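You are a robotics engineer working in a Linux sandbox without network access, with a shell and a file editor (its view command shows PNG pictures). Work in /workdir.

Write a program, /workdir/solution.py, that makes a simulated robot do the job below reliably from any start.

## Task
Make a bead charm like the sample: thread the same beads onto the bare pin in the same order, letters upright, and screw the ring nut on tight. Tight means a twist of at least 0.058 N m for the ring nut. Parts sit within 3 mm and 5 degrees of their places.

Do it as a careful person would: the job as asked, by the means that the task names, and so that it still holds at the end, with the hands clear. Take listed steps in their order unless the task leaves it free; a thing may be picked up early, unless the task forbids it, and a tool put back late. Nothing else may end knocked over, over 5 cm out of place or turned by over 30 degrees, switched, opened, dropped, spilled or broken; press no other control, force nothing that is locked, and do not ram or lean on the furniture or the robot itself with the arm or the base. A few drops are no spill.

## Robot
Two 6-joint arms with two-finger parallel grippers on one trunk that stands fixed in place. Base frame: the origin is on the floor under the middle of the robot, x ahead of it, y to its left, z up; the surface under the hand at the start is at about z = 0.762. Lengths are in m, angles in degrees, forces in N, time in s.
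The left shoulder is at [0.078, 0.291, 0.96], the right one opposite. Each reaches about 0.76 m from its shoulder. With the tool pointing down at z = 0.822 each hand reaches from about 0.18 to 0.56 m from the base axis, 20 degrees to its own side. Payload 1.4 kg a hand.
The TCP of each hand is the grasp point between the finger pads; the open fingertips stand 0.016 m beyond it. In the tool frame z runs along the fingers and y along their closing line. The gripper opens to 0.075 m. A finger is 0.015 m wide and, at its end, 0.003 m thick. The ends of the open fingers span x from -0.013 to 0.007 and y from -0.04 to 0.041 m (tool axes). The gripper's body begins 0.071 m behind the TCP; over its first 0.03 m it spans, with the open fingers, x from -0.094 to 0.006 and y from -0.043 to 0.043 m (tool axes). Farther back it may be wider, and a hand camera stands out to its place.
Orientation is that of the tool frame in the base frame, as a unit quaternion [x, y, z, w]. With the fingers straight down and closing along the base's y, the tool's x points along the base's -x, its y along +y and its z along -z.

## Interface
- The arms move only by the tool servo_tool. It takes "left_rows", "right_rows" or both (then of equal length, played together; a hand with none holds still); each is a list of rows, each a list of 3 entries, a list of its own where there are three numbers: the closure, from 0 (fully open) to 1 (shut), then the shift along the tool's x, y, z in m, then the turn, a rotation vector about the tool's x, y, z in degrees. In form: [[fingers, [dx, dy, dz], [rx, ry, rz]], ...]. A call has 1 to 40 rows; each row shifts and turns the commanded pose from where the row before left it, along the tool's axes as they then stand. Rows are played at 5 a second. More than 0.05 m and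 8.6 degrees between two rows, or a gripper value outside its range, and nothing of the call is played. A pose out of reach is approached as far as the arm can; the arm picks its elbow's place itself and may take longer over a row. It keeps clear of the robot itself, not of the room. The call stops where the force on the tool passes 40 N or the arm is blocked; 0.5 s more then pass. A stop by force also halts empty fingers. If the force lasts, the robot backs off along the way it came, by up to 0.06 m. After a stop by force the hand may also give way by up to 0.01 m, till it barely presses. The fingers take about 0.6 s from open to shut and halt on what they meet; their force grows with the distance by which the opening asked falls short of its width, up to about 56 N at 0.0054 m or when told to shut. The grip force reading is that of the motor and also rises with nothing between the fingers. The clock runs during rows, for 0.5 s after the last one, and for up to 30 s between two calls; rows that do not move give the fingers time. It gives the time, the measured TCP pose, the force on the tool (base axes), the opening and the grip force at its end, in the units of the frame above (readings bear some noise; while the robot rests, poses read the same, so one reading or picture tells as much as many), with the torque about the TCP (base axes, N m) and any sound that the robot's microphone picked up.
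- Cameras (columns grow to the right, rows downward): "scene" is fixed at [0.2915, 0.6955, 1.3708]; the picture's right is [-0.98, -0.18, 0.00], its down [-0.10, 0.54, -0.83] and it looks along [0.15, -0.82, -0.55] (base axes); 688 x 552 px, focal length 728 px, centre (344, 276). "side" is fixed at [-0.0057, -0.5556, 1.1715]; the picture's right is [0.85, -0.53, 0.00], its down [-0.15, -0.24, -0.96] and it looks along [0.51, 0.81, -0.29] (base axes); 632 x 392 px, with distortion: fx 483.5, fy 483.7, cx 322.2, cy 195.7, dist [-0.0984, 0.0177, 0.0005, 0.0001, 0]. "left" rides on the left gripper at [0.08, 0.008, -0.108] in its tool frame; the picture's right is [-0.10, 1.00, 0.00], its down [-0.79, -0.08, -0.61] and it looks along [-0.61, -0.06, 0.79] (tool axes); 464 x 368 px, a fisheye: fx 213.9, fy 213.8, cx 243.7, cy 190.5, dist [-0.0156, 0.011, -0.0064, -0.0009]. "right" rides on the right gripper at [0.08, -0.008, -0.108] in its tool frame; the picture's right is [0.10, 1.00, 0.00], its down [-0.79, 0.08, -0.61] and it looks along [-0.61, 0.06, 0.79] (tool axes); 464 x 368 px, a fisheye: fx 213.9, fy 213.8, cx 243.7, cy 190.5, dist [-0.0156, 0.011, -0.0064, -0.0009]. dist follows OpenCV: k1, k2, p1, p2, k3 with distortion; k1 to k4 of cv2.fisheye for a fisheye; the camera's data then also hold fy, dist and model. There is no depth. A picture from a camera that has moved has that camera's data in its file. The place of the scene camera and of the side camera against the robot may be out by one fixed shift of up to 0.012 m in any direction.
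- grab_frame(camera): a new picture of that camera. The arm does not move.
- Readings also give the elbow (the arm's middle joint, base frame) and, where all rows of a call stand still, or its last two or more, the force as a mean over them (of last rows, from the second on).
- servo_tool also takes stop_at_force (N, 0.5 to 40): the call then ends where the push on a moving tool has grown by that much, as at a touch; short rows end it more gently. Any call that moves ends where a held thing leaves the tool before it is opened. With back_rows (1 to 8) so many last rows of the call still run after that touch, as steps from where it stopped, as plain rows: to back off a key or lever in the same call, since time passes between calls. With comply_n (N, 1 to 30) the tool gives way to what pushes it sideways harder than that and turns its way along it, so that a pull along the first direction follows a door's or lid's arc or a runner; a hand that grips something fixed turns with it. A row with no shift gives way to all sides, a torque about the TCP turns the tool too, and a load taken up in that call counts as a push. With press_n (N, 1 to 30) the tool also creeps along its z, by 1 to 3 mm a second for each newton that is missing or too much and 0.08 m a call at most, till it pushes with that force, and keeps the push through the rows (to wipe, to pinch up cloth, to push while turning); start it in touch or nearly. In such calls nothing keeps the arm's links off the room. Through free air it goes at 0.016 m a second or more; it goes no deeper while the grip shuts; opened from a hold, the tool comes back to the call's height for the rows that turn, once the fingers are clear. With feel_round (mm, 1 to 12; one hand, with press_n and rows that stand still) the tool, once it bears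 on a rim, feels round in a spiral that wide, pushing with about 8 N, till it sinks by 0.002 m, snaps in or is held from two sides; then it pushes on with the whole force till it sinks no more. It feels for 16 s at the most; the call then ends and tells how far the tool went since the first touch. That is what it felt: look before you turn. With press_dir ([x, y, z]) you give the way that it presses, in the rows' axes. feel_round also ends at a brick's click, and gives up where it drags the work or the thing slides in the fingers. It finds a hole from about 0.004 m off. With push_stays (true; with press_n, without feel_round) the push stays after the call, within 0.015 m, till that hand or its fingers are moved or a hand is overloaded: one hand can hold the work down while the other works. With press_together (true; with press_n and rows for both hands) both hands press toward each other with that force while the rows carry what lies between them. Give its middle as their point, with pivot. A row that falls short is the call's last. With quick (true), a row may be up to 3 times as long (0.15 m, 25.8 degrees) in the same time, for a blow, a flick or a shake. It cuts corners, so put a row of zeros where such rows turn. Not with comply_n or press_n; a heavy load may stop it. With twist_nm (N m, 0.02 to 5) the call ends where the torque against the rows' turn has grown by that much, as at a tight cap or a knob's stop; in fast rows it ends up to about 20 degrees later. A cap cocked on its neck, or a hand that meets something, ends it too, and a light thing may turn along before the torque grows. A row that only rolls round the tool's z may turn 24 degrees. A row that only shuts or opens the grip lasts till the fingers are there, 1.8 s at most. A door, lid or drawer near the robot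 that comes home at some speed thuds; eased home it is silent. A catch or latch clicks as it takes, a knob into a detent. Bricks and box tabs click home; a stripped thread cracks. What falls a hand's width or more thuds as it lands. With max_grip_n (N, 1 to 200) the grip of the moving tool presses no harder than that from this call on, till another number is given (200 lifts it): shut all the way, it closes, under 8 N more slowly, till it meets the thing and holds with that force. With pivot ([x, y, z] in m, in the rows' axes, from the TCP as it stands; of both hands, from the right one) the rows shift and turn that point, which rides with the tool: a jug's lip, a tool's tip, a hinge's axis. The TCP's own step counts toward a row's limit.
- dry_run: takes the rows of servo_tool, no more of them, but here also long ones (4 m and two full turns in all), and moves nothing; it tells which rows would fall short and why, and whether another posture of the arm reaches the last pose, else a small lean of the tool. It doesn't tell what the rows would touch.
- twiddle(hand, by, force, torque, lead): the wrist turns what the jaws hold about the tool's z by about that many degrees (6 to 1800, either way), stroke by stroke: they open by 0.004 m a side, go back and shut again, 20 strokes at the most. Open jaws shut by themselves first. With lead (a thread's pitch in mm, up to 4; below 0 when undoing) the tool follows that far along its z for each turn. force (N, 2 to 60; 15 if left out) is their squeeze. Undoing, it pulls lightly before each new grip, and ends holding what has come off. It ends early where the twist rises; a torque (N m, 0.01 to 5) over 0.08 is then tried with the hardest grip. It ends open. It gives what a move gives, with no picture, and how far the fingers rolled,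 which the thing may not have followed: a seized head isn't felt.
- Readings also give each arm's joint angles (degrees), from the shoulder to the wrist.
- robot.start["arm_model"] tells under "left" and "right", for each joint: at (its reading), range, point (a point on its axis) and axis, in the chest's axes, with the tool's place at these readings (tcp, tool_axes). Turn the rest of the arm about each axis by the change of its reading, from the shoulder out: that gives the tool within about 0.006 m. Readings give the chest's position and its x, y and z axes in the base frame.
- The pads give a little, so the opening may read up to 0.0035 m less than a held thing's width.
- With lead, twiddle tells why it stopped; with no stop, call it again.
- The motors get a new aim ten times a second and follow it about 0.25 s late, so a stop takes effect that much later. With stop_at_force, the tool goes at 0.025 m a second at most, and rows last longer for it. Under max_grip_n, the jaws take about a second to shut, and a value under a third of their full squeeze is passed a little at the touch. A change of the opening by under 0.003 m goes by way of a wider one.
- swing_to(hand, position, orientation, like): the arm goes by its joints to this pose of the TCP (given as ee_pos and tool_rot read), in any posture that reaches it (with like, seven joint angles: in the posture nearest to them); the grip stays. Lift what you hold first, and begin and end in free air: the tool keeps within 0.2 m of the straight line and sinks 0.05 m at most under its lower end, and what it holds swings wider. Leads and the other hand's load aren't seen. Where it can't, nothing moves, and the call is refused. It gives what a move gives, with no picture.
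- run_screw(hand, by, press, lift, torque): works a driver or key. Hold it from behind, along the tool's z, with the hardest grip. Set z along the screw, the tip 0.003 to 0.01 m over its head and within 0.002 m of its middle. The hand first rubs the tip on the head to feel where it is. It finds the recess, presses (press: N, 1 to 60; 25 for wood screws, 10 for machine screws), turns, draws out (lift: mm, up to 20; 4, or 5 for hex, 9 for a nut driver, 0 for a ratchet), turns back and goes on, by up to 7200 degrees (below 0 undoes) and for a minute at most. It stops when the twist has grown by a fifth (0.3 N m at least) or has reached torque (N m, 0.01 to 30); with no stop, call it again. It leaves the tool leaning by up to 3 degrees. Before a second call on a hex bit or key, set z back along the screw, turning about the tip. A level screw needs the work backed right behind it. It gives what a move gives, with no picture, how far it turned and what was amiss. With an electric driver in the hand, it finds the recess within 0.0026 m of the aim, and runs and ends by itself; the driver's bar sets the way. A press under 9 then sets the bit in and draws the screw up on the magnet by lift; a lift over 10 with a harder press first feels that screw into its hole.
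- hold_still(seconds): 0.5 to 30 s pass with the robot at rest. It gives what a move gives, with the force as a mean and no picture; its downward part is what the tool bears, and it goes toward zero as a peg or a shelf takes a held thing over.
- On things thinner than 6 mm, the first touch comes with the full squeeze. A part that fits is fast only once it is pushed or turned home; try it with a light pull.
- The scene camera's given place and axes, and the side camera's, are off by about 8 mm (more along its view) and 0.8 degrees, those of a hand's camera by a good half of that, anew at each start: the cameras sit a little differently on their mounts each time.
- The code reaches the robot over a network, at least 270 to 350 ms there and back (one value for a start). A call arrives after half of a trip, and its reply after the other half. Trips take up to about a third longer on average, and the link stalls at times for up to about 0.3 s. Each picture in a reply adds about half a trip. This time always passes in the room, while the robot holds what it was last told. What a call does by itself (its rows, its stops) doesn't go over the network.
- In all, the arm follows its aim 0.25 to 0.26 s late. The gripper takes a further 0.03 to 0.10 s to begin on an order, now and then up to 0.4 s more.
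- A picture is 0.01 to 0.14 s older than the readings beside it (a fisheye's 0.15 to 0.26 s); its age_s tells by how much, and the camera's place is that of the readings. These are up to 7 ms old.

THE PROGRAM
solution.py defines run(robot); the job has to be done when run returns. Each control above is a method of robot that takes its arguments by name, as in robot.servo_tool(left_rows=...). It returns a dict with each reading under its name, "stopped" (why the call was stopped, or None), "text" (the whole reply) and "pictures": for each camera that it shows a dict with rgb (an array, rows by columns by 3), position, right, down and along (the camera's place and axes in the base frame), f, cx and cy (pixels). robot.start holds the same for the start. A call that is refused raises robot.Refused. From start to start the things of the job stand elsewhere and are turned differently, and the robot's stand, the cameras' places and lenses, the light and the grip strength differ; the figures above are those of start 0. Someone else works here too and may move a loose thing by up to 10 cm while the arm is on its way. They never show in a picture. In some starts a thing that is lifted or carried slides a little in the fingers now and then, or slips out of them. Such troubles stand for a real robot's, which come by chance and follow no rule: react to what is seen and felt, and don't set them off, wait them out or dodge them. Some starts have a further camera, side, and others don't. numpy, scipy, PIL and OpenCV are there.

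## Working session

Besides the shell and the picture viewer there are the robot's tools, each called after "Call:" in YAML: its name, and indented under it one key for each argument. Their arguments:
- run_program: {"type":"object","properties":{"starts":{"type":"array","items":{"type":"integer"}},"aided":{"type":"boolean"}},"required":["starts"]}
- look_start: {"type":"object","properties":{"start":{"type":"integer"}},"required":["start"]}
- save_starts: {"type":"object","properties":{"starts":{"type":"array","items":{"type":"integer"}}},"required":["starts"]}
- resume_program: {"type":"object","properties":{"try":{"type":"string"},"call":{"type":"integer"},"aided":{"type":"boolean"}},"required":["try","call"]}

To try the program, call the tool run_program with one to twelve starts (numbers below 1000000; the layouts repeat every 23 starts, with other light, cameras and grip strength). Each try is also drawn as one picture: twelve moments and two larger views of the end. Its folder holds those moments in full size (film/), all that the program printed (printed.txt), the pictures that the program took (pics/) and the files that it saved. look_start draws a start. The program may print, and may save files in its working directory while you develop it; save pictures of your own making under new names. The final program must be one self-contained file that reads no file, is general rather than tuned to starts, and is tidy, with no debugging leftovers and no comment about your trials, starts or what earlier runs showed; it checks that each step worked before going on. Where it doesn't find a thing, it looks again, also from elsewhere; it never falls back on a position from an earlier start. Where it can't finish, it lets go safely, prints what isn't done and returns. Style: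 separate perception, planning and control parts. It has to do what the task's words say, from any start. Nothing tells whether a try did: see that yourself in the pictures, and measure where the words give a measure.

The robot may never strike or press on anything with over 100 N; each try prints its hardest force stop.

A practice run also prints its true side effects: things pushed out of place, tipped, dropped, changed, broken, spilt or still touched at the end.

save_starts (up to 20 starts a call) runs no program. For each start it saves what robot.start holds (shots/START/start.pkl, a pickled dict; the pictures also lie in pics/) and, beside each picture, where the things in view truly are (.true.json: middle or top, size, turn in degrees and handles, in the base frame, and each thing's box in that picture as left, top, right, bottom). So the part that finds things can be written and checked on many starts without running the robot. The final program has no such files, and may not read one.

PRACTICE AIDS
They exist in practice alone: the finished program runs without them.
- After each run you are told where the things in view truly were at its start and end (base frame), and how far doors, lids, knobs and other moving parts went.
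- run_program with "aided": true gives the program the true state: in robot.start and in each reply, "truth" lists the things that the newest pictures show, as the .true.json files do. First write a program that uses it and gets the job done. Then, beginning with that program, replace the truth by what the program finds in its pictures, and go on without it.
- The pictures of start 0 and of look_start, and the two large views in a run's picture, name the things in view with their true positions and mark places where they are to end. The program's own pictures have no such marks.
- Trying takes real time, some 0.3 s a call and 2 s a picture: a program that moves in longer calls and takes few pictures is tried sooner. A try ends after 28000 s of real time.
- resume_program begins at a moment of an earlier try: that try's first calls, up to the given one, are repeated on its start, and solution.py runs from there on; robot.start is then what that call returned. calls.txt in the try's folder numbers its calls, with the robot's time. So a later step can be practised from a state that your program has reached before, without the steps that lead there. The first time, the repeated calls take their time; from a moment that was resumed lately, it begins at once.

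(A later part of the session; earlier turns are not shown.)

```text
['bead board', 'black disc bead', 'blue barrel bead', 'charm pin', 'folder', 'green letter bead', 'orange letter bead', 'pink letter bead', 'purple round bead', 'red round bead', 'ring nut', 'sample charm', 'teal barrel bead', 'white disc bead', 'white letter bead', 'yellow disc bead', 'yellow letter bead']
left black disc bead -90 20 gap 0.022 [ 0.03  0.66 -0.53  0.64  0.29  0.82] None
left orange letter bead -60 30 gap 0.026 [-0.29 -0.34 -0.19  0.29 -0.24 -1.42] None
left white disc bead -40 30 gap 0.027 [-0.77 -0.31  0.79  0.31 -0.4  -0.07] None
left white letter bead 0 35 gap 0.033 [ 0.02 -0.84  0.64 -0.36  0.    0.15] None
left purple round bead -10 35 gap 0.032 [-0.16  1.91 -1.99  0.98  0.32  0.58] None
left yellow disc bead -20 35 gap 0.036 [-0.39 -0.95  0.1   0.18 -0.6  -0.69] None
left yellow letter bead 20 20 gap 0.022 [-0.03  0.82 -0.28  0.25 -0.17 -0.45] None
left ring nut -40 40 gap 0.026 [ 0.46 -0.7   0.39  0.13  0.76  1.15] None
left pink letter bead -40 30 gap 0.024 [ 0.77  0.41 -0.52  0.14  0.29  0.11] None
tip [-0.5  -0.69 -0.9   0.62 -0.65 -0.71] None
tip [ 0.4   0.38 -0.5   0.12  0.64  0.75] None
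right teal barrel bead 30 35 gap 0.031 [ 0.4   0.01 -0.81  0.26 -0.26  0.21] None
right green letter bead 40 35 gap 0.033 [ 0.09 -0.49 -0.02  0.09  0.08  0.01] None
sample 35.26772926581718 None

start 11: the program ran to its end; ended at 95 s after 58 calls; force stops 0; side effects: none; picture: runs/006_start11/film.png
truly, at the start (base frame, m): black disc bead middle [0.405, 0.173, 0.774], turned 149.0 degrees; teal barrel bead middle [0.343, 0.232, 0.773], turned -159.0 degrees; green letter bead middle [0.346, 0.159, 0.771], turned -73.0 degrees; yellow letter bead middle [0.458, 0.222, 0.775], turned 130.0 degrees; orange letter bead middle [0.618, 0.062, 0.771], turned 70.0 degrees; pink letter bead middle [0.601, 0.237, 0.771], turned -69.0 degrees; white disc bead middle [0.42, -0.163, 0.768], turned 116.0 degrees; purple round bead middle [0.406, -0.088, 0.771], turned 26.0 degrees; ring nut middle [0.414, -0.219, 0.779], turned -128.0 degrees; folder middle [0.445, 0.429, 0.81], turned -88.0 degrees; folder middle [0.445, 0.433, 0.8], turned -93.0 degrees; folder middle [0.445, 0.451, 0.79], turned -85.0 degrees; folder middle [0.445, 0.441, 0.778], turned -92.0 degrees; folder middle [0.445, 0.445, 0.766], turned -87.0 degrees; paste tub lid middle [0.46, 0.702, 0.908], turned -90.0 degrees; paste tub middle [0.46, 0.702, 0.836], turned -90.0 degrees
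truly, at the end (base frame, m): black disc bead middle [0.405, 0.173, 0.774], turned 149.0 degrees; teal barrel bead middle [0.343, 0.232, 0.773], turned -159.0 degrees; green letter bead middle [0.346, 0.159, 0.771], turned -73.0 degrees; yellow letter bead middle [0.458, 0.222, 0.775], turned 130.0 degrees; orange letter bead middle [0.618, 0.062, 0.771], turned 70.0 degrees; pink letter bead middle [0.601, 0.237, 0.771], turned -69.0 degrees; white disc bead middle [0.42, -0.163, 0.768], turned 116.0 degrees; purple round bead middle [0.406, -0.088, 0.771], turned 26.0 degrees; ring nut middle [0.414, -0.219, 0.779], turned -128.0 degrees; folder middle [0.445, 0.429, 0.81], turned -88.0 degrees; folder middle [0.445, 0.433, 0.8], turned -93.0 degrees; folder middle [0.445, 0.451, 0.79], turned -85.0 degrees; folder middle [0.445, 0.441, 0.778], turned -92.0 degrees; folder middle [0.445, 0.445, 0.766], turned -87.0 degrees; red round bead middle [0.458, 0.13, 0.777], turned -91.0 degrees; white letter bead middle [0.513, 0.185, 0.777], turned -82.0 degrees
left lee 10 [ 0.09  0.29 -0.66  0.27 -0.12  0.43] None
left lee 13 [-0.07 -0.07  0.03  0.35 -0.13 -0.38] None
left lee 28 [ 0.41  0.28 -0.06  0.33 -0.03 -0.33] None
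left lee 17 [-0.1   0.17 -0.56  0.04 -0.22  0.15] None
left lee 33 [-0.17  0.25 -0.35  0.08  0.47  0.47] None
left lee 13 [-0.36  0.39 -0.61  0.03  0.02 -0.23] None
right lee 10 [-0.12 -0.02 -0.36  0.16  0.25 -0.13] None
right lee 13 [ 0.18 -0.43  0.39  0.4  -0.06  0.06] None
right lee 28 [-0.26 -0.29  0.62 -0.13 -0.07  0.44] None
right lee 17 [ 0.15 -0.29 -0.08 -0.04 -0.13 -0.43] None
right lee 33 [ 0.05  0.72 -0.58  0.31 -0.08 -0.73] None
right lee 13 [ 0.1   0.08  0.24 -0.48  0.19  0.21] None
['bead board', 'black disc bead', 'blue barrel bead', 'charm pin', 'folder', 'green letter bead', 'orange letter bead', 'paste tub', 'paste tub lid', 'pink letter bead', 'purple round bead', 'red round bead', 'ring nut', 'sample charm', 'teal barrel bead', 'white disc bead', 'white letter bead', 'yellow disc bead', 'yellow letter bead']
left pink letter bead -70 30 gap 0.022 [-0.56 -0.88  1.82 -0.03  0.23  0.22] None
left teal barrel bead -90 30 gap 0.028 [ 0.07 -0.54  0.48 -0.76  0.37 -0.15] None
left yellow letter bead -70 30 gap 0.029 [-0.18  0.19 -0.32  0.69 -0.73 -0.69] None
left white letter bead -10 35 gap 0.033 [ 0.18  0.25 -0.37  0.38  0.32 -0.17] None
left black disc bead -20 35 gap 0.036 [ 0.5  -0.66  0.6  -0.19  1.09  1.1 ] None
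left green letter bead -30 35 gap 0.033 [-0.07  0.05 -0.46  0.86 -0.5  -0.57] None
left yellow disc bead -30 35 gap 0.036 [ 0.13  0.58 -0.64  0.4  -0.95 -0.63] None
left orange letter bead -20 35 gap 0.033 [ 0.18  0.43 -0.27  0.03  0.13 -0.03] None
right ring nut 10 40 gap 0.026 [ 0.54  0.11 -0.01  0.13 -0.18  0.01] None
right white disc bead 30 35 gap 0.029 [-0.27 -0.17  0.2   0.09 -0.41 -0.74] None
right purple round bead 30 35 gap 0.032 [-0.05 -0.06 -0.35  0.62  0.31  0.76] None
tip [ 0.04 -0.12  0.52 -0.52  0.05  0.24] None
tip [-0.35  0.04  0.26 -0.06 -0.38 -0.63] None
sample 32.11768601198834 None

start 12: the program ran to its end; ended at 95 s after 57 calls; force stops 0; side effects: none; picture: runs/006_start12/film.png
truly, at the start (base frame, m): black disc bead middle [0.482, -0.05, 0.768], turned -66.0 degrees; teal barrel bead middle [0.403, 0.111, 0.773], turned -177.0 degrees; green letter bead middle [0.376, 0.267, 0.777], turned 84.0 degrees; yellow letter bead middle [0.346, 0.1, 0.771], turned -115.0 degrees; orange letter bead middle [0.52, 0.364, 0.775], turned 38.0 degrees; pink letter bead middle [0.505, 0.026, 0.771], turned 67.0 degrees; white disc bead middle [0.313, 0.192, 0.768], turned 153.0 degrees; purple round bead middle [0.517, 0.11, 0.771], turned 56.0 degrees; ring nut middle [0.682, 0.142, 0.779], turned 64.0 degrees; yellow disc bead middle [0.385, 0.207, 0.774], turned -86.0 degrees; red round bead middle [0.436, 0.266, 0.777], turned -87.0 degrees; bead board middle [0.463, 0.267, 0.765], turned -86.0 degrees; charm pin middle [0.46, 0.105, 0.855], turned -90.0 degrees; white letter bead middle [0.487, 0.324, 0.777], turned -78.0 degrees; blue barrel bead middle [0.546, 0.273, 0.779], turned -95.0 degrees; folder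 middle [0.395, 0.579, 0.81], turned -88.0 degrees
truly, at the end (base frame, m): black disc bead middle [0.482, -0.05, 0.768], turned -66.0 degrees; teal barrel bead middle [0.403, 0.111, 0.773], turned -177.0 degrees; green letter bead middle [0.376, 0.267, 0.777], turned 84.0 degrees; yellow letter bead middle [0.346, 0.1, 0.771], turned -115.0 degrees; orange letter bead middle [0.52, 0.364, 0.775], turned 38.0 degrees; pink letter bead middle [0.505, 0.026, 0.771], turned 67.0 degrees; white disc bead middle [0.313, 0.192, 0.768], turned 153.0 degrees; purple round bead middle [0.517, 0.11, 0.771], turned 56.0 degrees; ring nut middle [0.682, 0.142, 0.779], turned 64.0 degrees; yellow disc bead middle [0.385, 0.207, 0.774], turned -86.0 degrees; red round bead middle [0.436, 0.266, 0.777], turned -87.0 degrees; bead board middle [0.463, 0.267, 0.765], turned -86.0 degrees; white letter bead middle [0.487, 0.324, 0.777], turned -78.0 degrees; charm pin middle [0.46, 0.105, 0.855], turned -90.0 degrees; folder middle [0.395, 0.579, 0.81], turned -88.0 degrees; folder middle [0.395, 0.583, 0.8], turned -93.0 degrees
left lee 10 [-0.1   0.04 -0.27  0.02 -0.08 -0.35] None
left lee 13 [-0.21  0.26 -0.28  0.03 -0.1  -0.74] None
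left lee 28 [ 0.19 -0.38  0.58 -0.49  0.42  0.31] None
left lee 17 [ 0.02  0.12 -0.34  0.66  0.18  0.29] None
left lee 33 [-0.11  0.06 -0.29  0.07  0.36  0.81] None
left lee 13 [-0.04  0.43 -0.59  0.13  0.35 -0.11] None
right lee 10 [ 0.42 -0.    0.05 -0.14  0.3  -0.17] None
right lee 13 [-0.3   0.03 -0.27  0.21 -0.27  0.27] None
right lee 28 [-0.02  0.61  0.14 -0.37  0.28  0.37] None
right lee 17 [-0.54 -0.58 -0.11  0.04 -0.47 -0.42] None
right lee 33 [ 0.14  0.95 -1.41  0.91 -0.39 -0.65] None
right lee 13 [ 0.06  0.84 -0.71  0.72 -0.21 -0.19] None
['bead board', 'black disc bead', 'blue barrel bead', 'charm pin', 'folder', 'green letter bead', 'orange letter bead', 'pink letter bead', 'purple round bead', 'red round bead', 'ring nut', 'sample charm', 'teal barrel bead', 'white disc bead', 'white letter bead', 'yellow disc bead', 'yellow letter bead']
left orange letter bead -50 30 gap 0.027 [-0.59 -0.19  0.65 -0.47  0.01 -0.06] None
left white letter bead 0 35 gap 0.033 [-0.14 -0.64 -0.08  0.87 -0.23 -0.18] None
left green letter bead -10 35 gap 0.033 [ 0.42 -0.12  0.17  0.75  0.12  0.63] None
left yellow disc bead -20 35 gap 0.036 [ 0.34  0.31 -0.16  0.21  0.09  0.13] None
left white disc bead -20 35 gap 0.036 [ 0.06  0.01 -0.06  0.51  0.38 -0.87] None
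left ring nut -10 45 gap 0.026 [-0.21  0.35  0.27  0.17  0.36  0.03] None
left teal barrel bead -10 45 gap 0.027 [-0.37 -0.6   0.54  0.71 -0.02  0.07] None
skip purple round bead 0.008091852605342863
left yellow letter bead -30 35 gap 0.033 [-0.22 -0.38 -0.55  0.76  0.39  0.51] None
left pink letter bead -30 30 gap 0.029 [ 0.23 -0.2   0.37 -0.15 -0.16 -0.85] None
tip [ 0.26 -0.43 -0.26  0.07  0.11  0.22] None
tip [-0.18  0.35 -0.09 -0.04  0.08  0.58] None
right black disc bead 30 35 gap 0.036 [ 0.9  -0.25  0.91 -0.5  -0.27  0.28] None
sample 7.286420099078018 None

start 13: the program ran to its end; ended at 97 s after 60 calls; force stops 0; side effects: none; picture: runs/006_start13/film.png
truly, at the start (base frame, m): black disc bead middle [0.47, -0.152, 0.768], turned 2.0 degrees; teal barrel bead middle [0.311, 0.251, 0.773], turned 19.0 degrees; green letter bead middle [0.386, -0.094, 0.771], turned 139.0 degrees; yellow letter bead middle [0.532, 0.177, 0.777], turned -2.0 degrees; orange letter bead middle [0.542, 0.044, 0.774], turned 72.0 degrees; pink letter bead middle [0.546, -0.197, 0.771], turned 163.0 degrees; white disc bead middle [0.571, 0.134, 0.768], turned -77.0 degrees; purple round bead middle [0.526, -0.015, 0.771], turned 98.0 degrees; ring nut middle [0.39, -0.026, 0.779], turned 147.0 degrees; yellow disc bead middle [0.34, 0.074, 0.774], turned -94.0 degrees; red round bead middle [0.399, 0.125, 0.777], turned -95.0 degrees; charm pin middle [0.46, -0.045, 0.855], turned -90.0 degrees; bead board middle [0.426, 0.123, 0.765], turned -94.0 degrees; white letter bead middle [0.458, 0.176, 0.777], turned -86.0 degrees; blue barrel bead middle [0.509, 0.117, 0.779], turned -103.0 degrees; folder middle [0.395, 0.429, 0.81], turned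 -88.0 degrees
truly, at the end (base frame, m): black disc bead middle [0.47, -0.152, 0.768], turned 2.0 degrees; teal barrel bead middle [0.311, 0.251, 0.773], turned 19.0 degrees; green letter bead middle [0.386, -0.094, 0.771], turned 139.0 degrees; yellow letter bead middle [0.532, 0.177, 0.777], turned -2.0 degrees; orange letter bead middle [0.542, 0.044, 0.774], turned 72.0 degrees; pink letter bead middle [0.504, -0.144, 0.771], turned 173.0 degrees; white disc bead middle [0.571, 0.134, 0.768], turned -77.0 degrees; purple round bead middle [0.526, -0.015, 0.771], turned 98.0 degrees; ring nut middle [0.39, -0.026, 0.779], turned 147.0 degrees; folder middle [0.395, 0.429, 0.81], turned -88.0 degrees; folder middle [0.395, 0.433, 0.8], turned -93.0 degrees; folder middle [0.395, 0.451, 0.79], turned -85.0 degrees; folder middle [0.395, 0.441, 0.778], turned -92.0 degrees; folder middle [0.395, 0.445, 0.766], turned -87.0 degrees; red round bead middle [0.399, 0.125, 0.777], turned -95.0 degrees; white letter bead middle [0.458, 0.176, 0.777], turned -86.0 degrees
left lee 10 [-0.01 -0.17 -0.04 -0.35 -0.06 -0.14] None
left lee 13 [-0.    0.18 -0.65  0.22 -0.03 -0.3 ] None
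left lee 28 [-0.11  0.1   0.23 -0.08 -0.27 -0.36] None
left lee 17 [ 0.38  0.13 -0.08  0.08  0.1   0.11] None
left lee 33 [-0.37  0.6  -0.78  0.5   0.22  1.08] None
left lee 13 [-0.31  0.47 -0.52 -0.02  0.04 -0.42] None
right lee 10 [ 0.03  0.02 -0.34  0.   -0.33 -0.38] None
right lee 13 [ 0.16  0.18 -0.2   0.46 -0.15  0.64] None
right lee 28 [-0.13  0.    0.26 -0.25  0.15  0.24] None
right lee 17 [-0.29  0.16 -0.17 -0.4  -0.1  -0.39] None
right lee 33 [ 0.2   0.71 -0.71  0.44  0.08 -0.74] None
right lee 13 [ 0.38  0.31 -0.02 -0.07  0.02  0.29] None
['bead board', 'black disc bead', 'blue barrel bead', 'charm pin', 'folder', 'green letter bead', 'orange letter bead', 'pink letter bead', 'purple round bead', 'red round bead', 'ring nut', 'sample charm', 'teal barrel bead', 'white disc bead', 'white letter bead', 'yellow disc bead', 'yellow letter bead']
skip teal barrel bead 0.011329889702796936
left yellow letter bead -10 35 gap 0.033 [-0.5  -0.23  0.45  0.01  0.21 -0.2 ] None
left white letter bead -20 35 gap 0.033 [-0.   -0.66  0.14  0.99  0.3   0.69] None
left white disc bead -20 35 gap 0.036 [ 0.09  0.77 -0.22  0.19 -0.08  0.03] None
left yellow disc bead -40 35 gap 0.036 [ 0.   -0.39 -0.36  0.67 -0.2  -0.53] None
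left orange letter bead -30 35 gap 0.030 [ 0.14  0.39  0.31 -0.14  0.05  0.07] None
tip [-0.08 -0.11  0.28 -0.23 -0.31 -0.47] None
tip [ 0.22 -0.16 -1.25  0.81  0.54  0.74] None
right pink letter bead 10 35 gap 0.033 [ 0.44  0.11  0.29  0.21 -0.3   0.06] None
right black disc bead 20 35 gap 0.036 [ 0.22 -0.62  0.16  0.13 -0.35 -0.26] None
right green letter bead 30 35 gap 0.032 [ 0.08  0.46 -0.44  0.63 -0.03  0.41] None
right ring nut 0 45 gap 0.026 [-0.17  0.1  -0.15 -0.13 -0.06  0.05] None
right purple round bead 60 20 gap 0.022 [-0.26 -0.61  1.59 -0.38  0.27 -0.35] None
tip [ 0.18 -0.45  0.37 -0.01  0.32  0.42] None
tip [-0.05  0.35 -0.25 -0.18 -0.07  0.09] None
sample 20.855595477543048 None

start 19: the program ran to its end; ended at 93 s after 56 calls; force stops 0; side effects: none; picture: runs/006_start19/film.png
truly, at the start (base frame, m): black disc bead middle [0.458, -0.2, 0.768], turned 86.0 degrees; teal barrel bead middle [0.413, -0.12, 0.773], turned 61.0 degrees; green letter bead middle [0.371, -0.251, 0.771], turned -1.0 degrees; yellow letter bead middle [0.322, 0.186, 0.771], turned -78.0 degrees; orange letter bead middle [0.387, 0.127, 0.777], turned 172.0 degrees; pink letter bead middle [0.476, -0.058, 0.773], turned 85.0 degrees; white disc bead middle [0.66, 0.159, 0.768], turned 108.0 degrees; purple round bead middle [0.392, 0.012, 0.777], turned 162.0 degrees; ring nut middle [0.533, -0.151, 0.779], turned 160.0 degrees; yellow disc bead middle [0.332, 0.014, 0.774], turned -91.0 degrees; red round bead middle [0.388, 0.069, 0.777], turned -92.0 degrees; charm pin middle [0.46, -0.095, 0.855], turned -90.0 degrees; bead board middle [0.415, 0.068, 0.765], turned -91.0 degrees; white letter bead middle [0.444, 0.123, 0.777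], turned -83.0 degrees; blue barrel bead middle [0.498, 0.067, 0.779], turned -100.0 degrees; sample charm middle [0.629, -0.176, 0.866], turned -115.0 degrees
truly, at the end (base frame, m): black disc bead middle [0.458, -0.2, 0.768], turned 86.0 degrees; teal barrel bead middle [0.413, -0.12, 0.773], turned 61.0 degrees; green letter bead middle [0.371, -0.251, 0.771], turned -1.0 degrees; yellow letter bead middle [0.322, 0.186, 0.771], turned -78.0 degrees; orange letter bead middle [0.387, 0.127, 0.777], turned 172.0 degrees; pink letter bead middle [0.476, -0.058, 0.773], turned 85.0 degrees; white disc bead middle [0.66, 0.159, 0.768], turned 108.0 degrees; purple round bead middle [0.392, 0.012, 0.777], turned 162.0 degrees; ring nut middle [0.533, -0.151, 0.779], turned 160.0 degrees; folder middle [0.395, 0.379, 0.81], turned -88.0 degrees; folder middle [0.395, 0.383, 0.8], turned -93.0 degrees; folder middle [0.395, 0.401, 0.79], turned -85.0 degrees; folder middle [0.395, 0.391, 0.778], turned -92.0 degrees; folder middle [0.395, 0.395, 0.766], turned -87.0 degrees; charm pin middle [0.46, -0.095, 0.855], turned -90.0 degrees; white letter bead middle [0.444, 0.123, 0.777], turned -83.0 degrees
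left lee 10 [-0.13 -0.02 -0.35  0.04 -0.08 -0.26] None
left lee 13 [ 0.26  0.26 -0.17  0.15  0.29 -0.23] None
left lee 28 [ 0.33  0.09 -0.14  0.32  0.4  -0.12] None
left lee 17 [-0.21  0.18 -0.76  0.11 -0.09  0.05] None
left lee 33 [-0.13  0.42 -0.66  0.33  0.41  0.65] None
left lee 13 [-0.27  0.19 -0.03 -0.23 -0.01 -0.2 ] None
right lee 10 [ 0.01  0.46 -0.48  0.04 -0.09 -0.2 ] None
right lee 13 [ 0.31  0.09 -0.41  0.5   0.14  0.61] None
right lee 28 [-0.28 -0.51  0.99 -0.25  0.23  0.23] None
right lee 17 [-0.29 -0.   -0.18  0.36 -0.05 -0.39] None
right lee 33 [-0.03  0.41 -0.43  0.23 -0.43 -0.57] None
right lee 13 [-0.13  0.39 -0.25  0.07 -0.14 -0.1 ] None
['bead board', 'black disc bead', 'blue barrel bead', 'charm pin', 'folder', 'green letter bead', 'orange letter bead', 'pink letter bead', 'purple round bead', 'red round bead', 'ring nut', 'sample charm', 'teal barrel bead', 'white disc bead', 'white letter bead', 'yellow disc bead', 'yellow letter bead']
left yellow letter bead -90 25 gap 0.024 [-0.31 -0.19  0.16  0.12 -0.06  0.21] None
left white disc bead -10 35 gap 0.033 [ 0.2   0.38 -0.16 -0.35 -0.31 -0.04] None
left orange letter bead -30 35 gap 0.033 [ 0.03 -0.86  0.18  0.33  0.51  0.74] None
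left white letter bead -20 35 gap 0.033 [ 0.38  0.01 -0.19  0.4  -0.04 -0.4 ] None
right green letter bead 10 35 gap 0.033 [ 0.27 -0.52  0.35  0.21 -0.16  0.07] None
right black disc bead 10 35 gap 0.036 [ 0.39 -0.16 -0.39  0.37  0.26  0.4 ] None
right ring nut 30 45 gap 0.026 [-0.09  0.12  0.02  0.09 -0.39 -0.86] None
right teal barrel bead 30 45 gap 0.026 [ 0.07  0.02  0.24 -0.1   0.3   0.73] None
skip pink letter bead -0.0012648994326591514
right purple round bead 40 35 gap 0.032 [ 0.14 -0.05  0.18 -0.14  0.46 -0.02] None
right yellow disc bead 50 35 gap 0.036 [ 0.18 -0.46  0.32 -0.18 -0.3  -0.3 ] None
tip [-0.27  0.83 -1.26  0.93  0.69  0.7 ] None
tip [-0.04 -0.08  0.32  0.01 -0.49 -0.95] None
sample 29.530629133868445 None

start 22: the program ran to its end; ended at 100 s after 62 calls; force stops 0; side effects: none; picture: runs/006_start22/film.png
truly, at the start (base frame, m): black disc bead middle [0.298, 0.126, 0.768], turned -56.0 degrees; teal barrel bead middle [0.505, 0.171, 0.779], turned 59.0 degrees; green letter bead middle [0.474, 0.077, 0.771], turned 92.0 degrees; yellow letter bead middle [0.59, 0.289, 0.777], turned 130.0 degrees; orange letter bead middle [0.366, -0.017, 0.771], turned -178.0 degrees; pink letter bead middle [0.363, 0.333, 0.771], turned 79.0 degrees; white disc bead middle [0.254, -0.014, 0.768], turned -54.0 degrees; purple round bead middle [0.368, 0.111, 0.771], turned 58.0 degrees; ring nut middle [0.524, -0.135, 0.779], turned 16.0 degrees; charm pin middle [0.41, 0.055, 0.855], turned -90.0 degrees; yellow disc bead middle [0.381, 0.216, 0.774], turned -103.0 degrees; red round bead middle [0.448, 0.257, 0.777], turned -104.0 degrees; bead board middle [0.474, 0.251, 0.765], turned -103.0 degrees; white letter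 bead middle [0.514, 0.298, 0.777], turned -95.0 degrees; blue barrel bead middle [0.555, 0.232, 0.779], turned -112.0 degrees; sample charm middle [0.603, 0.011, 0.866], turned -69.0 degrees
truly, at the end (base frame, m): black disc bead middle [0.298, 0.126, 0.768], turned -56.0 degrees; teal barrel bead middle [0.505, 0.171, 0.779], turned 59.0 degrees; green letter bead middle [0.474, 0.077, 0.771], turned 92.0 degrees; yellow letter bead middle [0.59, 0.289, 0.777], turned 130.0 degrees; orange letter bead middle [0.366, -0.017, 0.771], turned -178.0 degrees; pink letter bead middle [0.363, 0.333, 0.771], turned 79.0 degrees; white disc bead middle [0.254, -0.014, 0.768], turned -54.0 degrees; purple round bead middle [0.368, 0.111, 0.771], turned 58.0 degrees; ring nut middle [0.524, -0.135, 0.779], turned 16.0 degrees; yellow disc bead middle [0.381, 0.216, 0.774], turned -103.0 degrees; red round bead middle [0.448, 0.257, 0.777], turned -104.0 degrees; folder middle [0.345, 0.529, 0.81], turned -88.0 degrees; folder middle [0.345, 0.533, 0.8], turned -93.0 degrees; bead board middle [0.474, 0.251, 0.765], turned -103.0 degrees; folder middle [0.345, 0.551, 0.79], turned -85.0 degrees; folder middle [0.345, 0.541, 0.778], turned -92.0 degrees
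left lee 10 [-0.25 -0.13  0.11 -0.55 -0.23 -0.6 ] None
left lee 13 [ 0.17  0.13 -0.44  0.19  0.22 -0.16] None
left lee 28 [ 0.73  0.22 -0.34  0.25  0.46  0.29] None
left lee 17 [-0.13 -0.19 -0.39 -0.14  0.29  0.39] None
left lee 33 [-0.43  0.22 -0.89  0.75  0.02  0.84] None
left lee 13 [-0.28  0.33 -0.2  -0.04  0.35 -0.04] None
right lee 10 [ 0.18 -0.27 -0.04 -0.25  0.34  0.64] None
right lee 13 [ 0.21 -0.08 -0.2  -0.02  0.21  0.24] None
right lee 28 [-0.27  0.07  0.4   0.12 -0.15  0.16] None
right lee 17 [ 0.12 -0.34  0.   -0.23 -0.   -0.03] None
right lee 33 [ 0.07  0.55  0.1  -0.2  -0.18 -1.04] None
right lee 13 [ 0.19  0.22  0.03 -0.18 -0.22  0.55] None
['bead board', 'black disc bead', 'blue barrel bead', 'charm pin', 'folder', 'green letter bead', 'orange letter bead', 'pink letter bead', 'purple round bead', 'red round bead', 'ring nut', 'sample charm', 'teal barrel bead', 'white disc bead', 'white letter bead', 'yellow disc bead', 'yellow letter bead']
left pink letter bead -90 25 gap 0.027 [-0.25 -0.24 -0.08  0.63 -0.05  0.89] None
left white letter bead 0 35 gap 0.033 [-0.21  0.37 -0.31  0.94 -0.01 -0.21] None
left yellow letter bead 0 35 gap 0.033 [-0.22  0.43 -0.55  0.65 -0.15 -0.29] None
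left yellow disc bead -10 35 gap 0.036 [ 0.08 -0.79  0.45  0.26  0.17  0.04] None
left teal barrel bead -20 35 gap 0.031 [0.15 0.34 0.08 0.04 0.46 0.68] None
left black disc bead -40 35 gap 0.036 [-0.54 -0.25 -0.6   0.69 -1.07 -0.69] None
left purple round bead -50 40 gap 0.031 [ 0.78  0.13 -0.28  0.55  0.01  0.11] None
left green letter bead -20 20 gap 0.016 [-0.15  0.4  -0.23  0.39  0.14 -0.2 ] None
tip [-0.64 -0.82  0.3   0.03 -0.66 -0.33] None
tip [ 0.39  0.53 -0.53  0.06  0.55  0.76] None
right ring nut 20 40 gap 0.026 [ 0.41  0.15 -0.04  0.   -0.09  0.19] None
right orange letter bead 50 35 gap 0.031 [-0.11 -0.55  0.27  0.7  -0.32 -0.5 ] None
right white disc bead 60 35 gap 0.036 [ 0.26  0.41 -0.9   1.01  0.41  0.68] None
tip [-0.19  0.84 -1.05  0.43  0.01  0.36] None
tip [-0.12 -0.6   0.02  0.28 -0.25 -0.85] None
sample 21.798757179924763 None

start 17: the program ran to its end; ended at 106 s after 62 calls; force stops 0; side effects: none; picture: runs/006_start17/film.png
truly, at the start (base frame, m): black disc bead middle [0.384, -0.028, 0.768], turned -117.0 degrees; teal barrel bead middle [0.52, -0.085, 0.773], turned 14.0 degrees; green letter bead middle [0.364, -0.166, 0.771], turned -142.0 degrees; yellow letter bead middle [0.366, -0.078, 0.771], turned -82.0 degrees; orange letter bead middle [0.697, -0.034, 0.771], turned -156.0 degrees; pink letter bead middle [0.332, -0.064, 0.771], turned 87.0 degrees; white disc bead middle [0.514, 0.079, 0.774], turned -127.0 degrees; purple round bead middle [0.413, -0.11, 0.771], turned 140.0 degrees; ring nut middle [0.516, -0.133, 0.779], turned 172.0 degrees; yellow disc bead middle [0.353, 0.075, 0.774], turned -90.0 degrees; red round bead middle [0.408, 0.13, 0.777], turned -91.0 degrees; charm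 pin middle [0.46, -0.045, 0.855], turned -90.0 degrees; bead board middle [0.435, 0.13, 0.765], turned -90.0 degrees; white letter bead middle [0.463, 0.185, 0.777], turned -82.0 degrees; blue barrel bead middle [0.518, 0.13, 0.779], turned -99.0 degrees; sample charm middle [0.656, -0.147, 0.866], turned -90.0 degrees
truly, at the end (base frame, m): black disc bead middle [0.384, -0.028, 0.768], turned -117.0 degrees; teal barrel bead middle [0.52, -0.085, 0.773], turned 14.0 degrees; green letter bead middle [0.364, -0.166, 0.771], turned -142.0 degrees; yellow letter bead middle [0.366, -0.078, 0.771], turned -82.0 degrees; orange letter bead middle [0.697, -0.034, 0.771], turned -156.0 degrees; pink letter bead middle [0.332, -0.064, 0.771], turned 87.0 degrees; white disc bead middle [0.514, 0.079, 0.774], turned -127.0 degrees; purple round bead middle [0.413, -0.11, 0.771], turned 140.0 degrees; ring nut middle [0.516, -0.133, 0.779], turned 172.0 degrees; folder middle [0.395, 0.429, 0.81], turned -88.0 degrees; folder middle [0.395, 0.433, 0.8], turned -93.0 degrees; folder middle [0.395, 0.451, 0.79], turned -85.0 degrees; folder middle [0.395, 0.441, 0.778], turned -92.0 degrees; folder middle [0.395, 0.445, 0.766], turned -87.0 degrees; white letter bead middle [0.463, 0.185, 0.777], turned -82.0 degrees; red round bead middle [0.408, 0.13, 0.777], turned -91.0 degrees
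left lee 10 [-0.34 -0.19 -0.15 -0.1  -0.22 -0.34] None
left lee 13 [ 0.22  0.25 -0.66  0.57 -0.04 -0.34] None
left lee 28 [ 0.62 -0.15  0.45 -0.05  0.21 -0.14] None
left lee 17 [-0.2  -0.02 -0.22  0.25 -0.06  0.19] None
left lee 33 [-0.19  0.5  -0.36  0.04  0.05  0.71] None
left lee 13 [-0.15  0.33 -0.54  0.3   0.28  0.09] None
right lee 10 [ 0.5  -0.23  0.18 -0.05  0.07 -0.18] None
right lee 13 [-0.32  0.08 -0.2   0.12  0.24  0.3 ] None
right lee 28 [-0.7   0.2   0.29 -0.07 -0.22  0.09] None
right lee 17 [ 0.28  0.18 -0.54 -0.03 -0.03  0.18] None
right lee 33 [ 0.25  0.3  -0.8   0.59 -0.38 -0.67] None
right lee 13 [ 0.4   0.08 -0.33 -0.05  0.26  0.43] None
['bead board', 'black disc bead', 'blue barrel bead', 'charm pin', 'folder', 'green letter bead', 'orange letter bead', 'pink letter bead', 'purple round bead', 'red round bead', 'ring nut', 'sample charm', 'teal barrel bead', 'white disc bead', 'white letter bead', 'yellow disc bead', 'yellow letter bead']
left white letter bead -20 35 gap 0.033 [-0.45  0.16  0.11 -0.22  0.08 -0.16] None
left white disc bead -30 35 gap 0.030 [-0.26 -0.02  0.11  0.12 -0.18  0.01] None
left yellow disc bead -40 35 gap 0.036 [ 0.19 -0.81  0.25  0.51  0.05  0.08] None
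tip [ 0.08  0.47  0.6  -0.58  0.01 -0.05] None
tip [ 0.31 -0.33 -0.4   0.12  0.55  0.71] None
right green letter bead 20 35 gap 0.033 [ 0.64 -0.52 -0.19  0.73 -0.57  0.38] None
right ring nut 20 40 gap 0.026 [-0.01 -0.17  0.79 -0.44 -0.57 -0.31] None
right purple round bead 40 40 gap 0.029 [ 0.03  0.14 -0.31  0.35 -0.35 -0.29] None
right teal barrel bead 60 55 gap 0.021 [-0.04 -0.4   0.7  -0.38  0.73  0.83] None
right yellow letter bead 40 35 gap 0.032 [-0.29 -0.46  0.59  0.02 -0.3  -0.21] None
right pink letter bead 40 35 gap 0.030 [-0.24 -0.73  0.27 -0.55 -0.3  -0.4 ] None
right orange letter bead 10 55 gap 0.030 [ 0.22  0.98 -1.68  1.78  0.12  0.05] None
right black disc bead 0 40 gap 0.029 [ 0.09 -0.09 -0.36  1.24  0.06  0.28] None
tip [-0.05  0.26 -0.68  0.99 -0.3  -0.69] None
tip [-0.1  -0.03  0.07  0.04 -0.17 -0.17] None
sample 23.871226371727225 None

start 1: the program ran to its end; ended at 97 s after 60 calls; force stops 0; side effects: none; picture: runs/006_start1/film.png
truly, at the start (base frame, m): black disc bead middle [0.512, 0.04, 0.768], turned 96.0 degrees; teal barrel bead middle [0.583, 0.231, 0.773], turned -29.0 degrees; green letter bead middle [0.454, -0.039, 0.771], turned -69.0 degrees; yellow letter bead middle [0.33, 0.013, 0.771], turned 52.0 degrees; orange letter bead middle [0.297, 0.075, 0.771], turned 165.0 degrees; pink letter bead middle [0.506, -0.01, 0.771], turned 25.0 degrees; white disc bead middle [0.395, 0.025, 0.768], turned -116.0 degrees; purple round bead middle [0.701, 0.201, 0.771], turned 47.0 degrees; ring nut middle [0.407, 0.081, 0.779], turned 147.0 degrees; yellow disc bead middle [0.353, 0.175, 0.774], turned -90.0 degrees; red round bead middle [0.408, 0.23, 0.777], turned -91.0 degrees; charm pin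 middle [0.46, 0.055, 0.855], turned -90.0 degrees; bead board middle [0.435, 0.23, 0.765], turned -90.0 degrees; white letter bead middle [0.463, 0.285, 0.777], turned -82.0 degrees; blue barrel bead middle [0.518, 0.23, 0.779], turned -99.0 degrees; folder middle [0.395, 0.529, 0.81], turned -88.0 degrees
truly, at the end (base frame, m): black disc bead middle [0.512, 0.04, 0.768], turned 96.0 degrees; teal barrel bead middle [0.583, 0.231, 0.773], turned -29.0 degrees; green letter bead middle [0.454, -0.039, 0.771], turned -69.0 degrees; yellow letter bead middle [0.33, 0.013, 0.771], turned 52.0 degrees; orange letter bead middle [0.297, 0.075, 0.771], turned 165.0 degrees; pink letter bead middle [0.506, -0.01, 0.771], turned 25.0 degrees; white disc bead middle [0.395, 0.025, 0.768], turned -116.0 degrees; purple round bead middle [0.701, 0.201, 0.771], turned 47.0 degrees; ring nut middle [0.407, 0.081, 0.779], turned 147.0 degrees; red round bead middle [0.408, 0.23, 0.777], turned -91.0 degrees; yellow disc bead middle [0.353, 0.175, 0.774], turned -90.0 degrees; white letter bead middle [0.463, 0.285, 0.777], turned -82.0 degrees; bead board middle [0.435, 0.23, 0.765], turned -90.0 degrees; folder middle [0.395, 0.529, 0.81], turned -88.0 degrees; folder middle [0.395, 0.533, 0.8], turned -93.0 degrees; folder middle [0.395, 0.551, 0.79], turned -85.0 degrees
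left lee 10 [-0.24  0.23 -0.32  0.11 -0.19 -0.13] None
left lee 13 [-0.13 -0.04  0.09  0.02 -0.14 -0.31] None
left lee 28 [ 0.31 -0.02  0.3  -0.25  0.14 -0.02] None
left lee 17 [-0.09 -0.07  0.06  0.13 -0.16 -0.09] None
left lee 33 [-0.19  0.27 -0.25 -0.05  0.21  0.05] None
left lee 13 [-0.15  0.24  0.03  0.2   0.28  0.47] None
right lee 10 [ 0.24  0.02  0.19 -0.19 -0.02  0.27] None
right lee 13 [ 0.13  0.27 -0.27  0.49  0.21  0.68] None
right lee 28 [-0.47  0.04  0.21  0.22 -0.16 -0.29] None
right lee 17 [-0.25 -0.29  0.06 -0.73 -0.27 -0.58] None
right lee 33 [ 0.4   0.15 -0.09 -0.22 -0.42 -0.5 ] None
right lee 13 [ 0.03  0.6  -0.3   0.25 -0.   -0.15] None
['bead board', 'black disc bead', 'blue barrel bead', 'charm pin', 'folder', 'green letter bead', 'orange letter bead', 'pink letter bead', 'purple round bead', 'red round bead', 'ring nut', 'sample charm', 'teal barrel bead', 'white disc bead', 'white letter bead', 'yellow disc bead', 'yellow letter bead']
left white letter bead 0 35 gap 0.033 [-0.07 -0.06 -0.09  0.2   0.18 -0.13] None
left teal barrel bead -10 35 gap 0.031 [-0.08  0.01  0.21 -0.06  0.34  0.3 ] None
left purple round bead -10 45 gap 0.033 [-0.09  0.09  0.72 -0.32 -0.12 -0.37] None
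left yellow disc bead -20 35 gap 0.036 [-0.24 -0.15 -0.33  0.64 -0.25  0.02] None
left ring nut -30 45 gap 0.026 [ 0.25 -0.19  0.23  0.05  0.14  0.31] None
left orange letter bead -40 35 gap 0.033 [-0.06 -0.3  -0.11  0.75  0.05 -0.61] None
skip black disc bead 0.008272296085953711
left white disc bead 30 35 gap 0.023 [ 0.05  0.5  -0.59  0.17 -0.39 -0.21] None
tip [ 0.32 -0.76  0.46 -0.35  0.78  0.59] None
tip [ 0.05  0.53 -0.11  0.04 -0.04  0.16] None
right green letter bead 30 35 gap 0.029 [ 1.01 -0.45 -0.31  0.39 -0.2   0.3 ] None
right pink letter bead 50 50 gap 0.027 [-0.27 -0.45  0.85  0.25 -0.57 -0.44] None
right yellow letter bead 50 35 gap 0.033 [ 0.48 -0.18 -0.3  -0.13  0.63  0.73] None
tip [-0.19  0.57 -1.15  0.67 -0.11  0.48] None
tip [-0.04 -0.63  0.33  0.8  -0.53 -0.87] None
sample 11.057834487550227 None

start 21: the program ran to its end; ended at 102 s after 62 calls; force stops 0; side effects: none; picture: runs/006_start21/film.png
truly, at the start (base frame, m): black disc bead middle [0.35, -0.11, 0.768], turned -25.0 degrees; teal barrel bead middle [0.42, 0.006, 0.773], turned 10.0 degrees; green letter bead middle [0.683, 0.28, 0.771], turned -109.0 degrees; yellow letter bead middle [0.351, 0.18, 0.771], turned -44.0 degrees; orange letter bead middle [0.498, -0.131, 0.771], turned -37.0 degrees; pink letter bead middle [0.404, -0.061, 0.771], turned -104.0 degrees; white disc bead middle [0.43, -0.151, 0.768], turned 43.0 degrees; purple round bead middle [0.415, 0.179, 0.777], turned -105.0 degrees; ring nut middle [0.667, 0.176, 0.779], turned -25.0 degrees; folder middle [0.445, 0.479, 0.81], turned -88.0 degrees; folder middle [0.445, 0.483, 0.8], turned -93.0 degrees; folder middle [0.445, 0.501, 0.79], turned -85.0 degrees; folder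 middle [0.445, 0.491, 0.778], turned -92.0 degrees; folder middle [0.445, 0.495, 0.766], turned -87.0 degrees; paste tub lid middle [0.46, 0.752, 0.908], turned -90.0 degrees; paste tub middle [0.46, 0.752, 0.836], turned -90.0 degrees
truly, at the end (base frame, m): black disc bead middle [0.35, -0.11, 0.768], turned -25.0 degrees; teal barrel bead middle [0.42, 0.006, 0.773], turned 10.0 degrees; green letter bead middle [0.683, 0.28, 0.771], turned -109.0 degrees; yellow letter bead middle [0.351, 0.18, 0.771], turned -44.0 degrees; orange letter bead middle [0.498, -0.131, 0.771], turned -37.0 degrees; pink letter bead middle [0.404, -0.061, 0.771], turned -104.0 degrees; white disc bead middle [0.43, -0.151, 0.768], turned 43.0 degrees; purple round bead middle [0.415, 0.179, 0.777], turned -105.0 degrees; ring nut middle [0.667, 0.176, 0.779], turned -25.0 degrees; folder middle [0.445, 0.479, 0.81], turned -88.0 degrees; folder middle [0.445, 0.483, 0.8], turned -93.0 degrees; folder middle [0.445, 0.501, 0.79], turned -85.0 degrees; folder middle [0.445, 0.491, 0.778], turned -92.0 degrees; yellow disc bead middle [0.416, 0.119, 0.774], turned -97.0 degrees; folder middle [0.445, 0.495, 0.766], turned -87.0 degrees; red round bead middle [0.477, 0.167, 0.777], turned -98.0 degrees
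left lee 10 [ 0.16 -0.46 -0.03  0.05 -0.02  0.14] None
left lee 13 [-0.02 -0.34  0.32 -0.08 -0.31 -0.05] None
left lee 28 [ 0.29 -0.37  0.5  -0.27  0.12 -0.13] None
left lee 17 [ 0.07 -0.17 -0.01  0.22  0.25 -0.2 ] None
left lee 33 [ 0.16  0.43 -0.49  0.27  0.39  1.07] None
left lee 13 [-0.27  0.34 -0.34 -0.11 -0.04 -0.38] None
right lee 10 [-0.02  0.38 -0.67  0.19  0.26 -0.15] None
right lee 13 [ 0.43 -0.63  0.4   0.14 -0.13  0.28] None
right lee 28 [-0.59 -0.32  0.24 -0.03 -0.3   0.  ] None
right lee 17 [-0.01 -0.9   0.92 -0.4  -0.17  0.14] None
right lee 33 [ 0.27  0.93 -0.96 -0.01 -0.13 -0.24] None
right lee 13 [ 0.39  0.56 -0.46 -0.4  -0.11  0.24] None
['bead board', 'black disc bead', 'blue barrel bead', 'charm pin', 'folder', 'green letter bead', 'orange letter bead', 'paste tub', 'paste tub lid', 'pink letter bead', 'purple round bead', 'red round bead', 'ring nut', 'sample charm', 'teal barrel bead', 'white disc bead', 'white letter bead', 'yellow disc bead', 'yellow letter bead']
left green letter bead 10 40 gap 0.034 [-0.62  0.15  0.62  0.02  0.13 -0.08] None
left white letter bead -10 35 gap 0.033 [-0.06 -0.74  0.24  0.57  0.03  0.43] None
left yellow letter bead -20 35 gap 0.033 [ 0.33  0.36 -0.21  0.58  0.46 -0.28] None
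left purple round bead -20 35 gap 0.032 [ 0.58  0.62 -0.71  0.39  0.57  0.21] None
left ring nut -10 40 gap 0.026 [-0.09  0.02  2.05 -0.93 -0.28 -0.29] None
left yellow disc bead -30 35 gap 0.036 [-0.09 -0.5   0.4  -0.6  -0.2   0.75] None
tip [-0.14  1.09 -1.14  0.28 -0.38 -0.8 ] None
tip [ 0.37 -0.81  1.45 -0.62  0.26  0.68] None
right white disc bead 20 35 gap 0.036 [ 0.21  0.26 -0.06 -0.07 -0.42 -0.21] None
right orange letter bead 20 35 gap 0.031 [-0.24 -0.08  0.01  0.16 -0.37 -0.43] None
right black disc bead 30 35 gap 0.036 [ 0.56 -0.07 -0.41  0.03  0.21  0.34] None
right pink letter bead 30 35 gap 0.033 [-0.26 -0.2  -0.1   0.14  0.03  0.1 ] None
right teal barrel bead 60 35 gap 0.028 [-0.16  0.09  0.07 -0.27 -0.21 -0.51] None
tip [-0.19  0.24 -0.34  0.23  0.23  0.63] None
tip [-0.36 -0.32  0.66 -0.19 -0.17 -0.7 ] None
sample 32.16299682943946 None

start 3: the program ran to its end; ended at 93 s after 56 calls; force stops 0; side effects: none; picture: runs/006_start3/film.png
truly, at the start (base frame, m): black disc bead middle [0.327, 0.079, 0.774], turned -55.0 degrees; teal barrel bead middle [0.38, -0.108, 0.773], turned 91.0 degrees; green letter bead middle [0.604, -0.001, 0.771], turned -140.0 degrees; yellow letter bead middle [0.302, 0.011, 0.771], turned 67.0 degrees; orange letter bead middle [0.509, -0.06, 0.771], turned -158.0 degrees; pink letter bead middle [0.558, -0.079, 0.771], turned -24.0 degrees; white disc bead middle [0.473, -0.193, 0.768], turned -59.0 degrees; purple round bead middle [0.3, 0.177, 0.771], turned -9.0 degrees; ring nut middle [0.37, -0.19, 0.779], turned -27.0 degrees; yellow disc bead middle [0.353, 0.025, 0.774], turned -90.0 degrees; red round bead middle [0.408, 0.08, 0.777], turned -91.0 degrees; charm pin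 middle [0.46, -0.095, 0.855], turned -90.0 degrees; bead board middle [0.435, 0.08, 0.765], turned -90.0 degrees; white letter bead middle [0.463, 0.135, 0.777], turned -82.0 degrees; sample charm middle [0.541, -0.3, 0.866], turned -60.0 degrees; blue barrel bead middle [0.518, 0.08, 0.779], turned -99.0 degrees
truly, at the end (base frame, m): black disc bead middle [0.327, 0.079, 0.774], turned -55.0 degrees; teal barrel bead middle [0.38, -0.108, 0.773], turned 91.0 degrees; green letter bead middle [0.604, -0.001, 0.771], turned -140.0 degrees; yellow letter bead middle [0.302, 0.011, 0.771], turned 67.0 degrees; orange letter bead middle [0.509, -0.06, 0.771], turned -158.0 degrees; pink letter bead middle [0.558, -0.079, 0.771], turned -24.0 degrees; white disc bead middle [0.473, -0.193, 0.768], turned -59.0 degrees; purple round bead middle [0.358, 0.205, 0.771], turned -9.0 degrees; ring nut middle [0.37, -0.19, 0.779], turned -27.0 degrees; folder middle [0.395, 0.379, 0.81], turned -88.0 degrees; folder middle [0.395, 0.383, 0.8], turned -93.0 degrees; folder middle [0.395, 0.401, 0.79], turned -85.0 degrees; folder middle [0.395, 0.391, 0.778], turned -92.0 degrees; folder middle [0.395, 0.395, 0.766], turned -87.0 degrees; sample charm middle [0.541, -0.3, 0.866], turned -60.0 degrees; charm pin middle [0.46, -0.095, 0.855], turned -90.0 degrees
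left lee 9 [-0.17  0.31 -0.26 -0.14  0.26 -0.22] None
left lee 13 [ 0.08  0.26 -0.59  0.65  0.12 -0.62] None
left lee 28 [ 0.2  -0.19  0.46 -0.04 -0.21 -0.07] None
left lee 17 [ 0.08  0.13 -0.43  0.4   0.22 -0.05] None
left lee 33 [-0.18  0.28 -0.32  0.02  0.21  0.79] None
left lee 13 [-0.25  0.28 -0.05 -0.63  0.11 -0.13] None
right lee 9 [ 0.15 -0.12 -0.01 -0.42  0.23  0.62] None
right lee 13 [ 0.07 -0.49  0.54 -0.19  0.23  0.23] None
right lee 28 [-0.27 -0.17  0.18  0.29 -0.12  0.11] None
right lee 17 [-0.19 -0.12 -0.12 -0.01 -0.34 -0.25] None
right lee 33 [ 0.18  0.28 -0.41  0.33 -0.34 -0.87] None
right lee 13 [ 0.27  0.27 -0.29 -0.15 -0.05  0.24] None
['bead board', 'black disc bead', 'blue barrel bead', 'charm pin', 'folder', 'green letter bead', 'orange letter bead', 'pink letter bead', 'purple round bead', 'red round bead', 'ring nut', 'sample charm', 'teal barrel bead', 'white disc bead', 'white letter bead', 'yellow disc bead', 'yellow letter bead']
left purple round bead -80 30 gap 0.027 [-0.24  0.05 -0.52  0.58  0.03  0.96] None
left white letter bead -20 35 gap 0.033 [-0.1   0.39 -0.65  0.88 -0.3  -0.58] None
left black disc bead -40 35 gap 0.036 [ 0.2  -0.6   0.11  0.88  0.4   0.69] None
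left yellow disc bead -40 35 gap 0.036 [ 0.31  0.4   0.09  0.34  0.17 -0.86] None
right white disc bead 10 35 gap 0.036 [ 0.68 -0.26  0.44 -0.03 -0.08 -0.02] None
right ring nut 20 40 gap 0.026 [-0.12 -0.27  0.01  0.11 -0.53 -0.59] None
right teal barrel bead 20 40 gap 0.032 [-0.28 -0.2  -0.02 -0.03 -0.02  0.41] None
right pink letter bead 40 35 gap 0.029 [-0.43  0.5  -0.33  0.18  0.05 -0.22] None
skip orange letter bead 0.011021372467279432
right green letter bead 10 40 gap 0.034 [ 0.18  0.33 -0.83  0.38  0.35  0.17] None
right yellow letter bead 50 35 gap 0.033 [-0.09 -1.06 -0.17  0.52 -0.12 -0.58] None
tip [-0.37  0.19  0.06 -0.24  0.32  0.51] None
tip [-0.02  0.08 -0.17  0.1  -0.14 -0.63] None
sample 42.42699255318233 None
```

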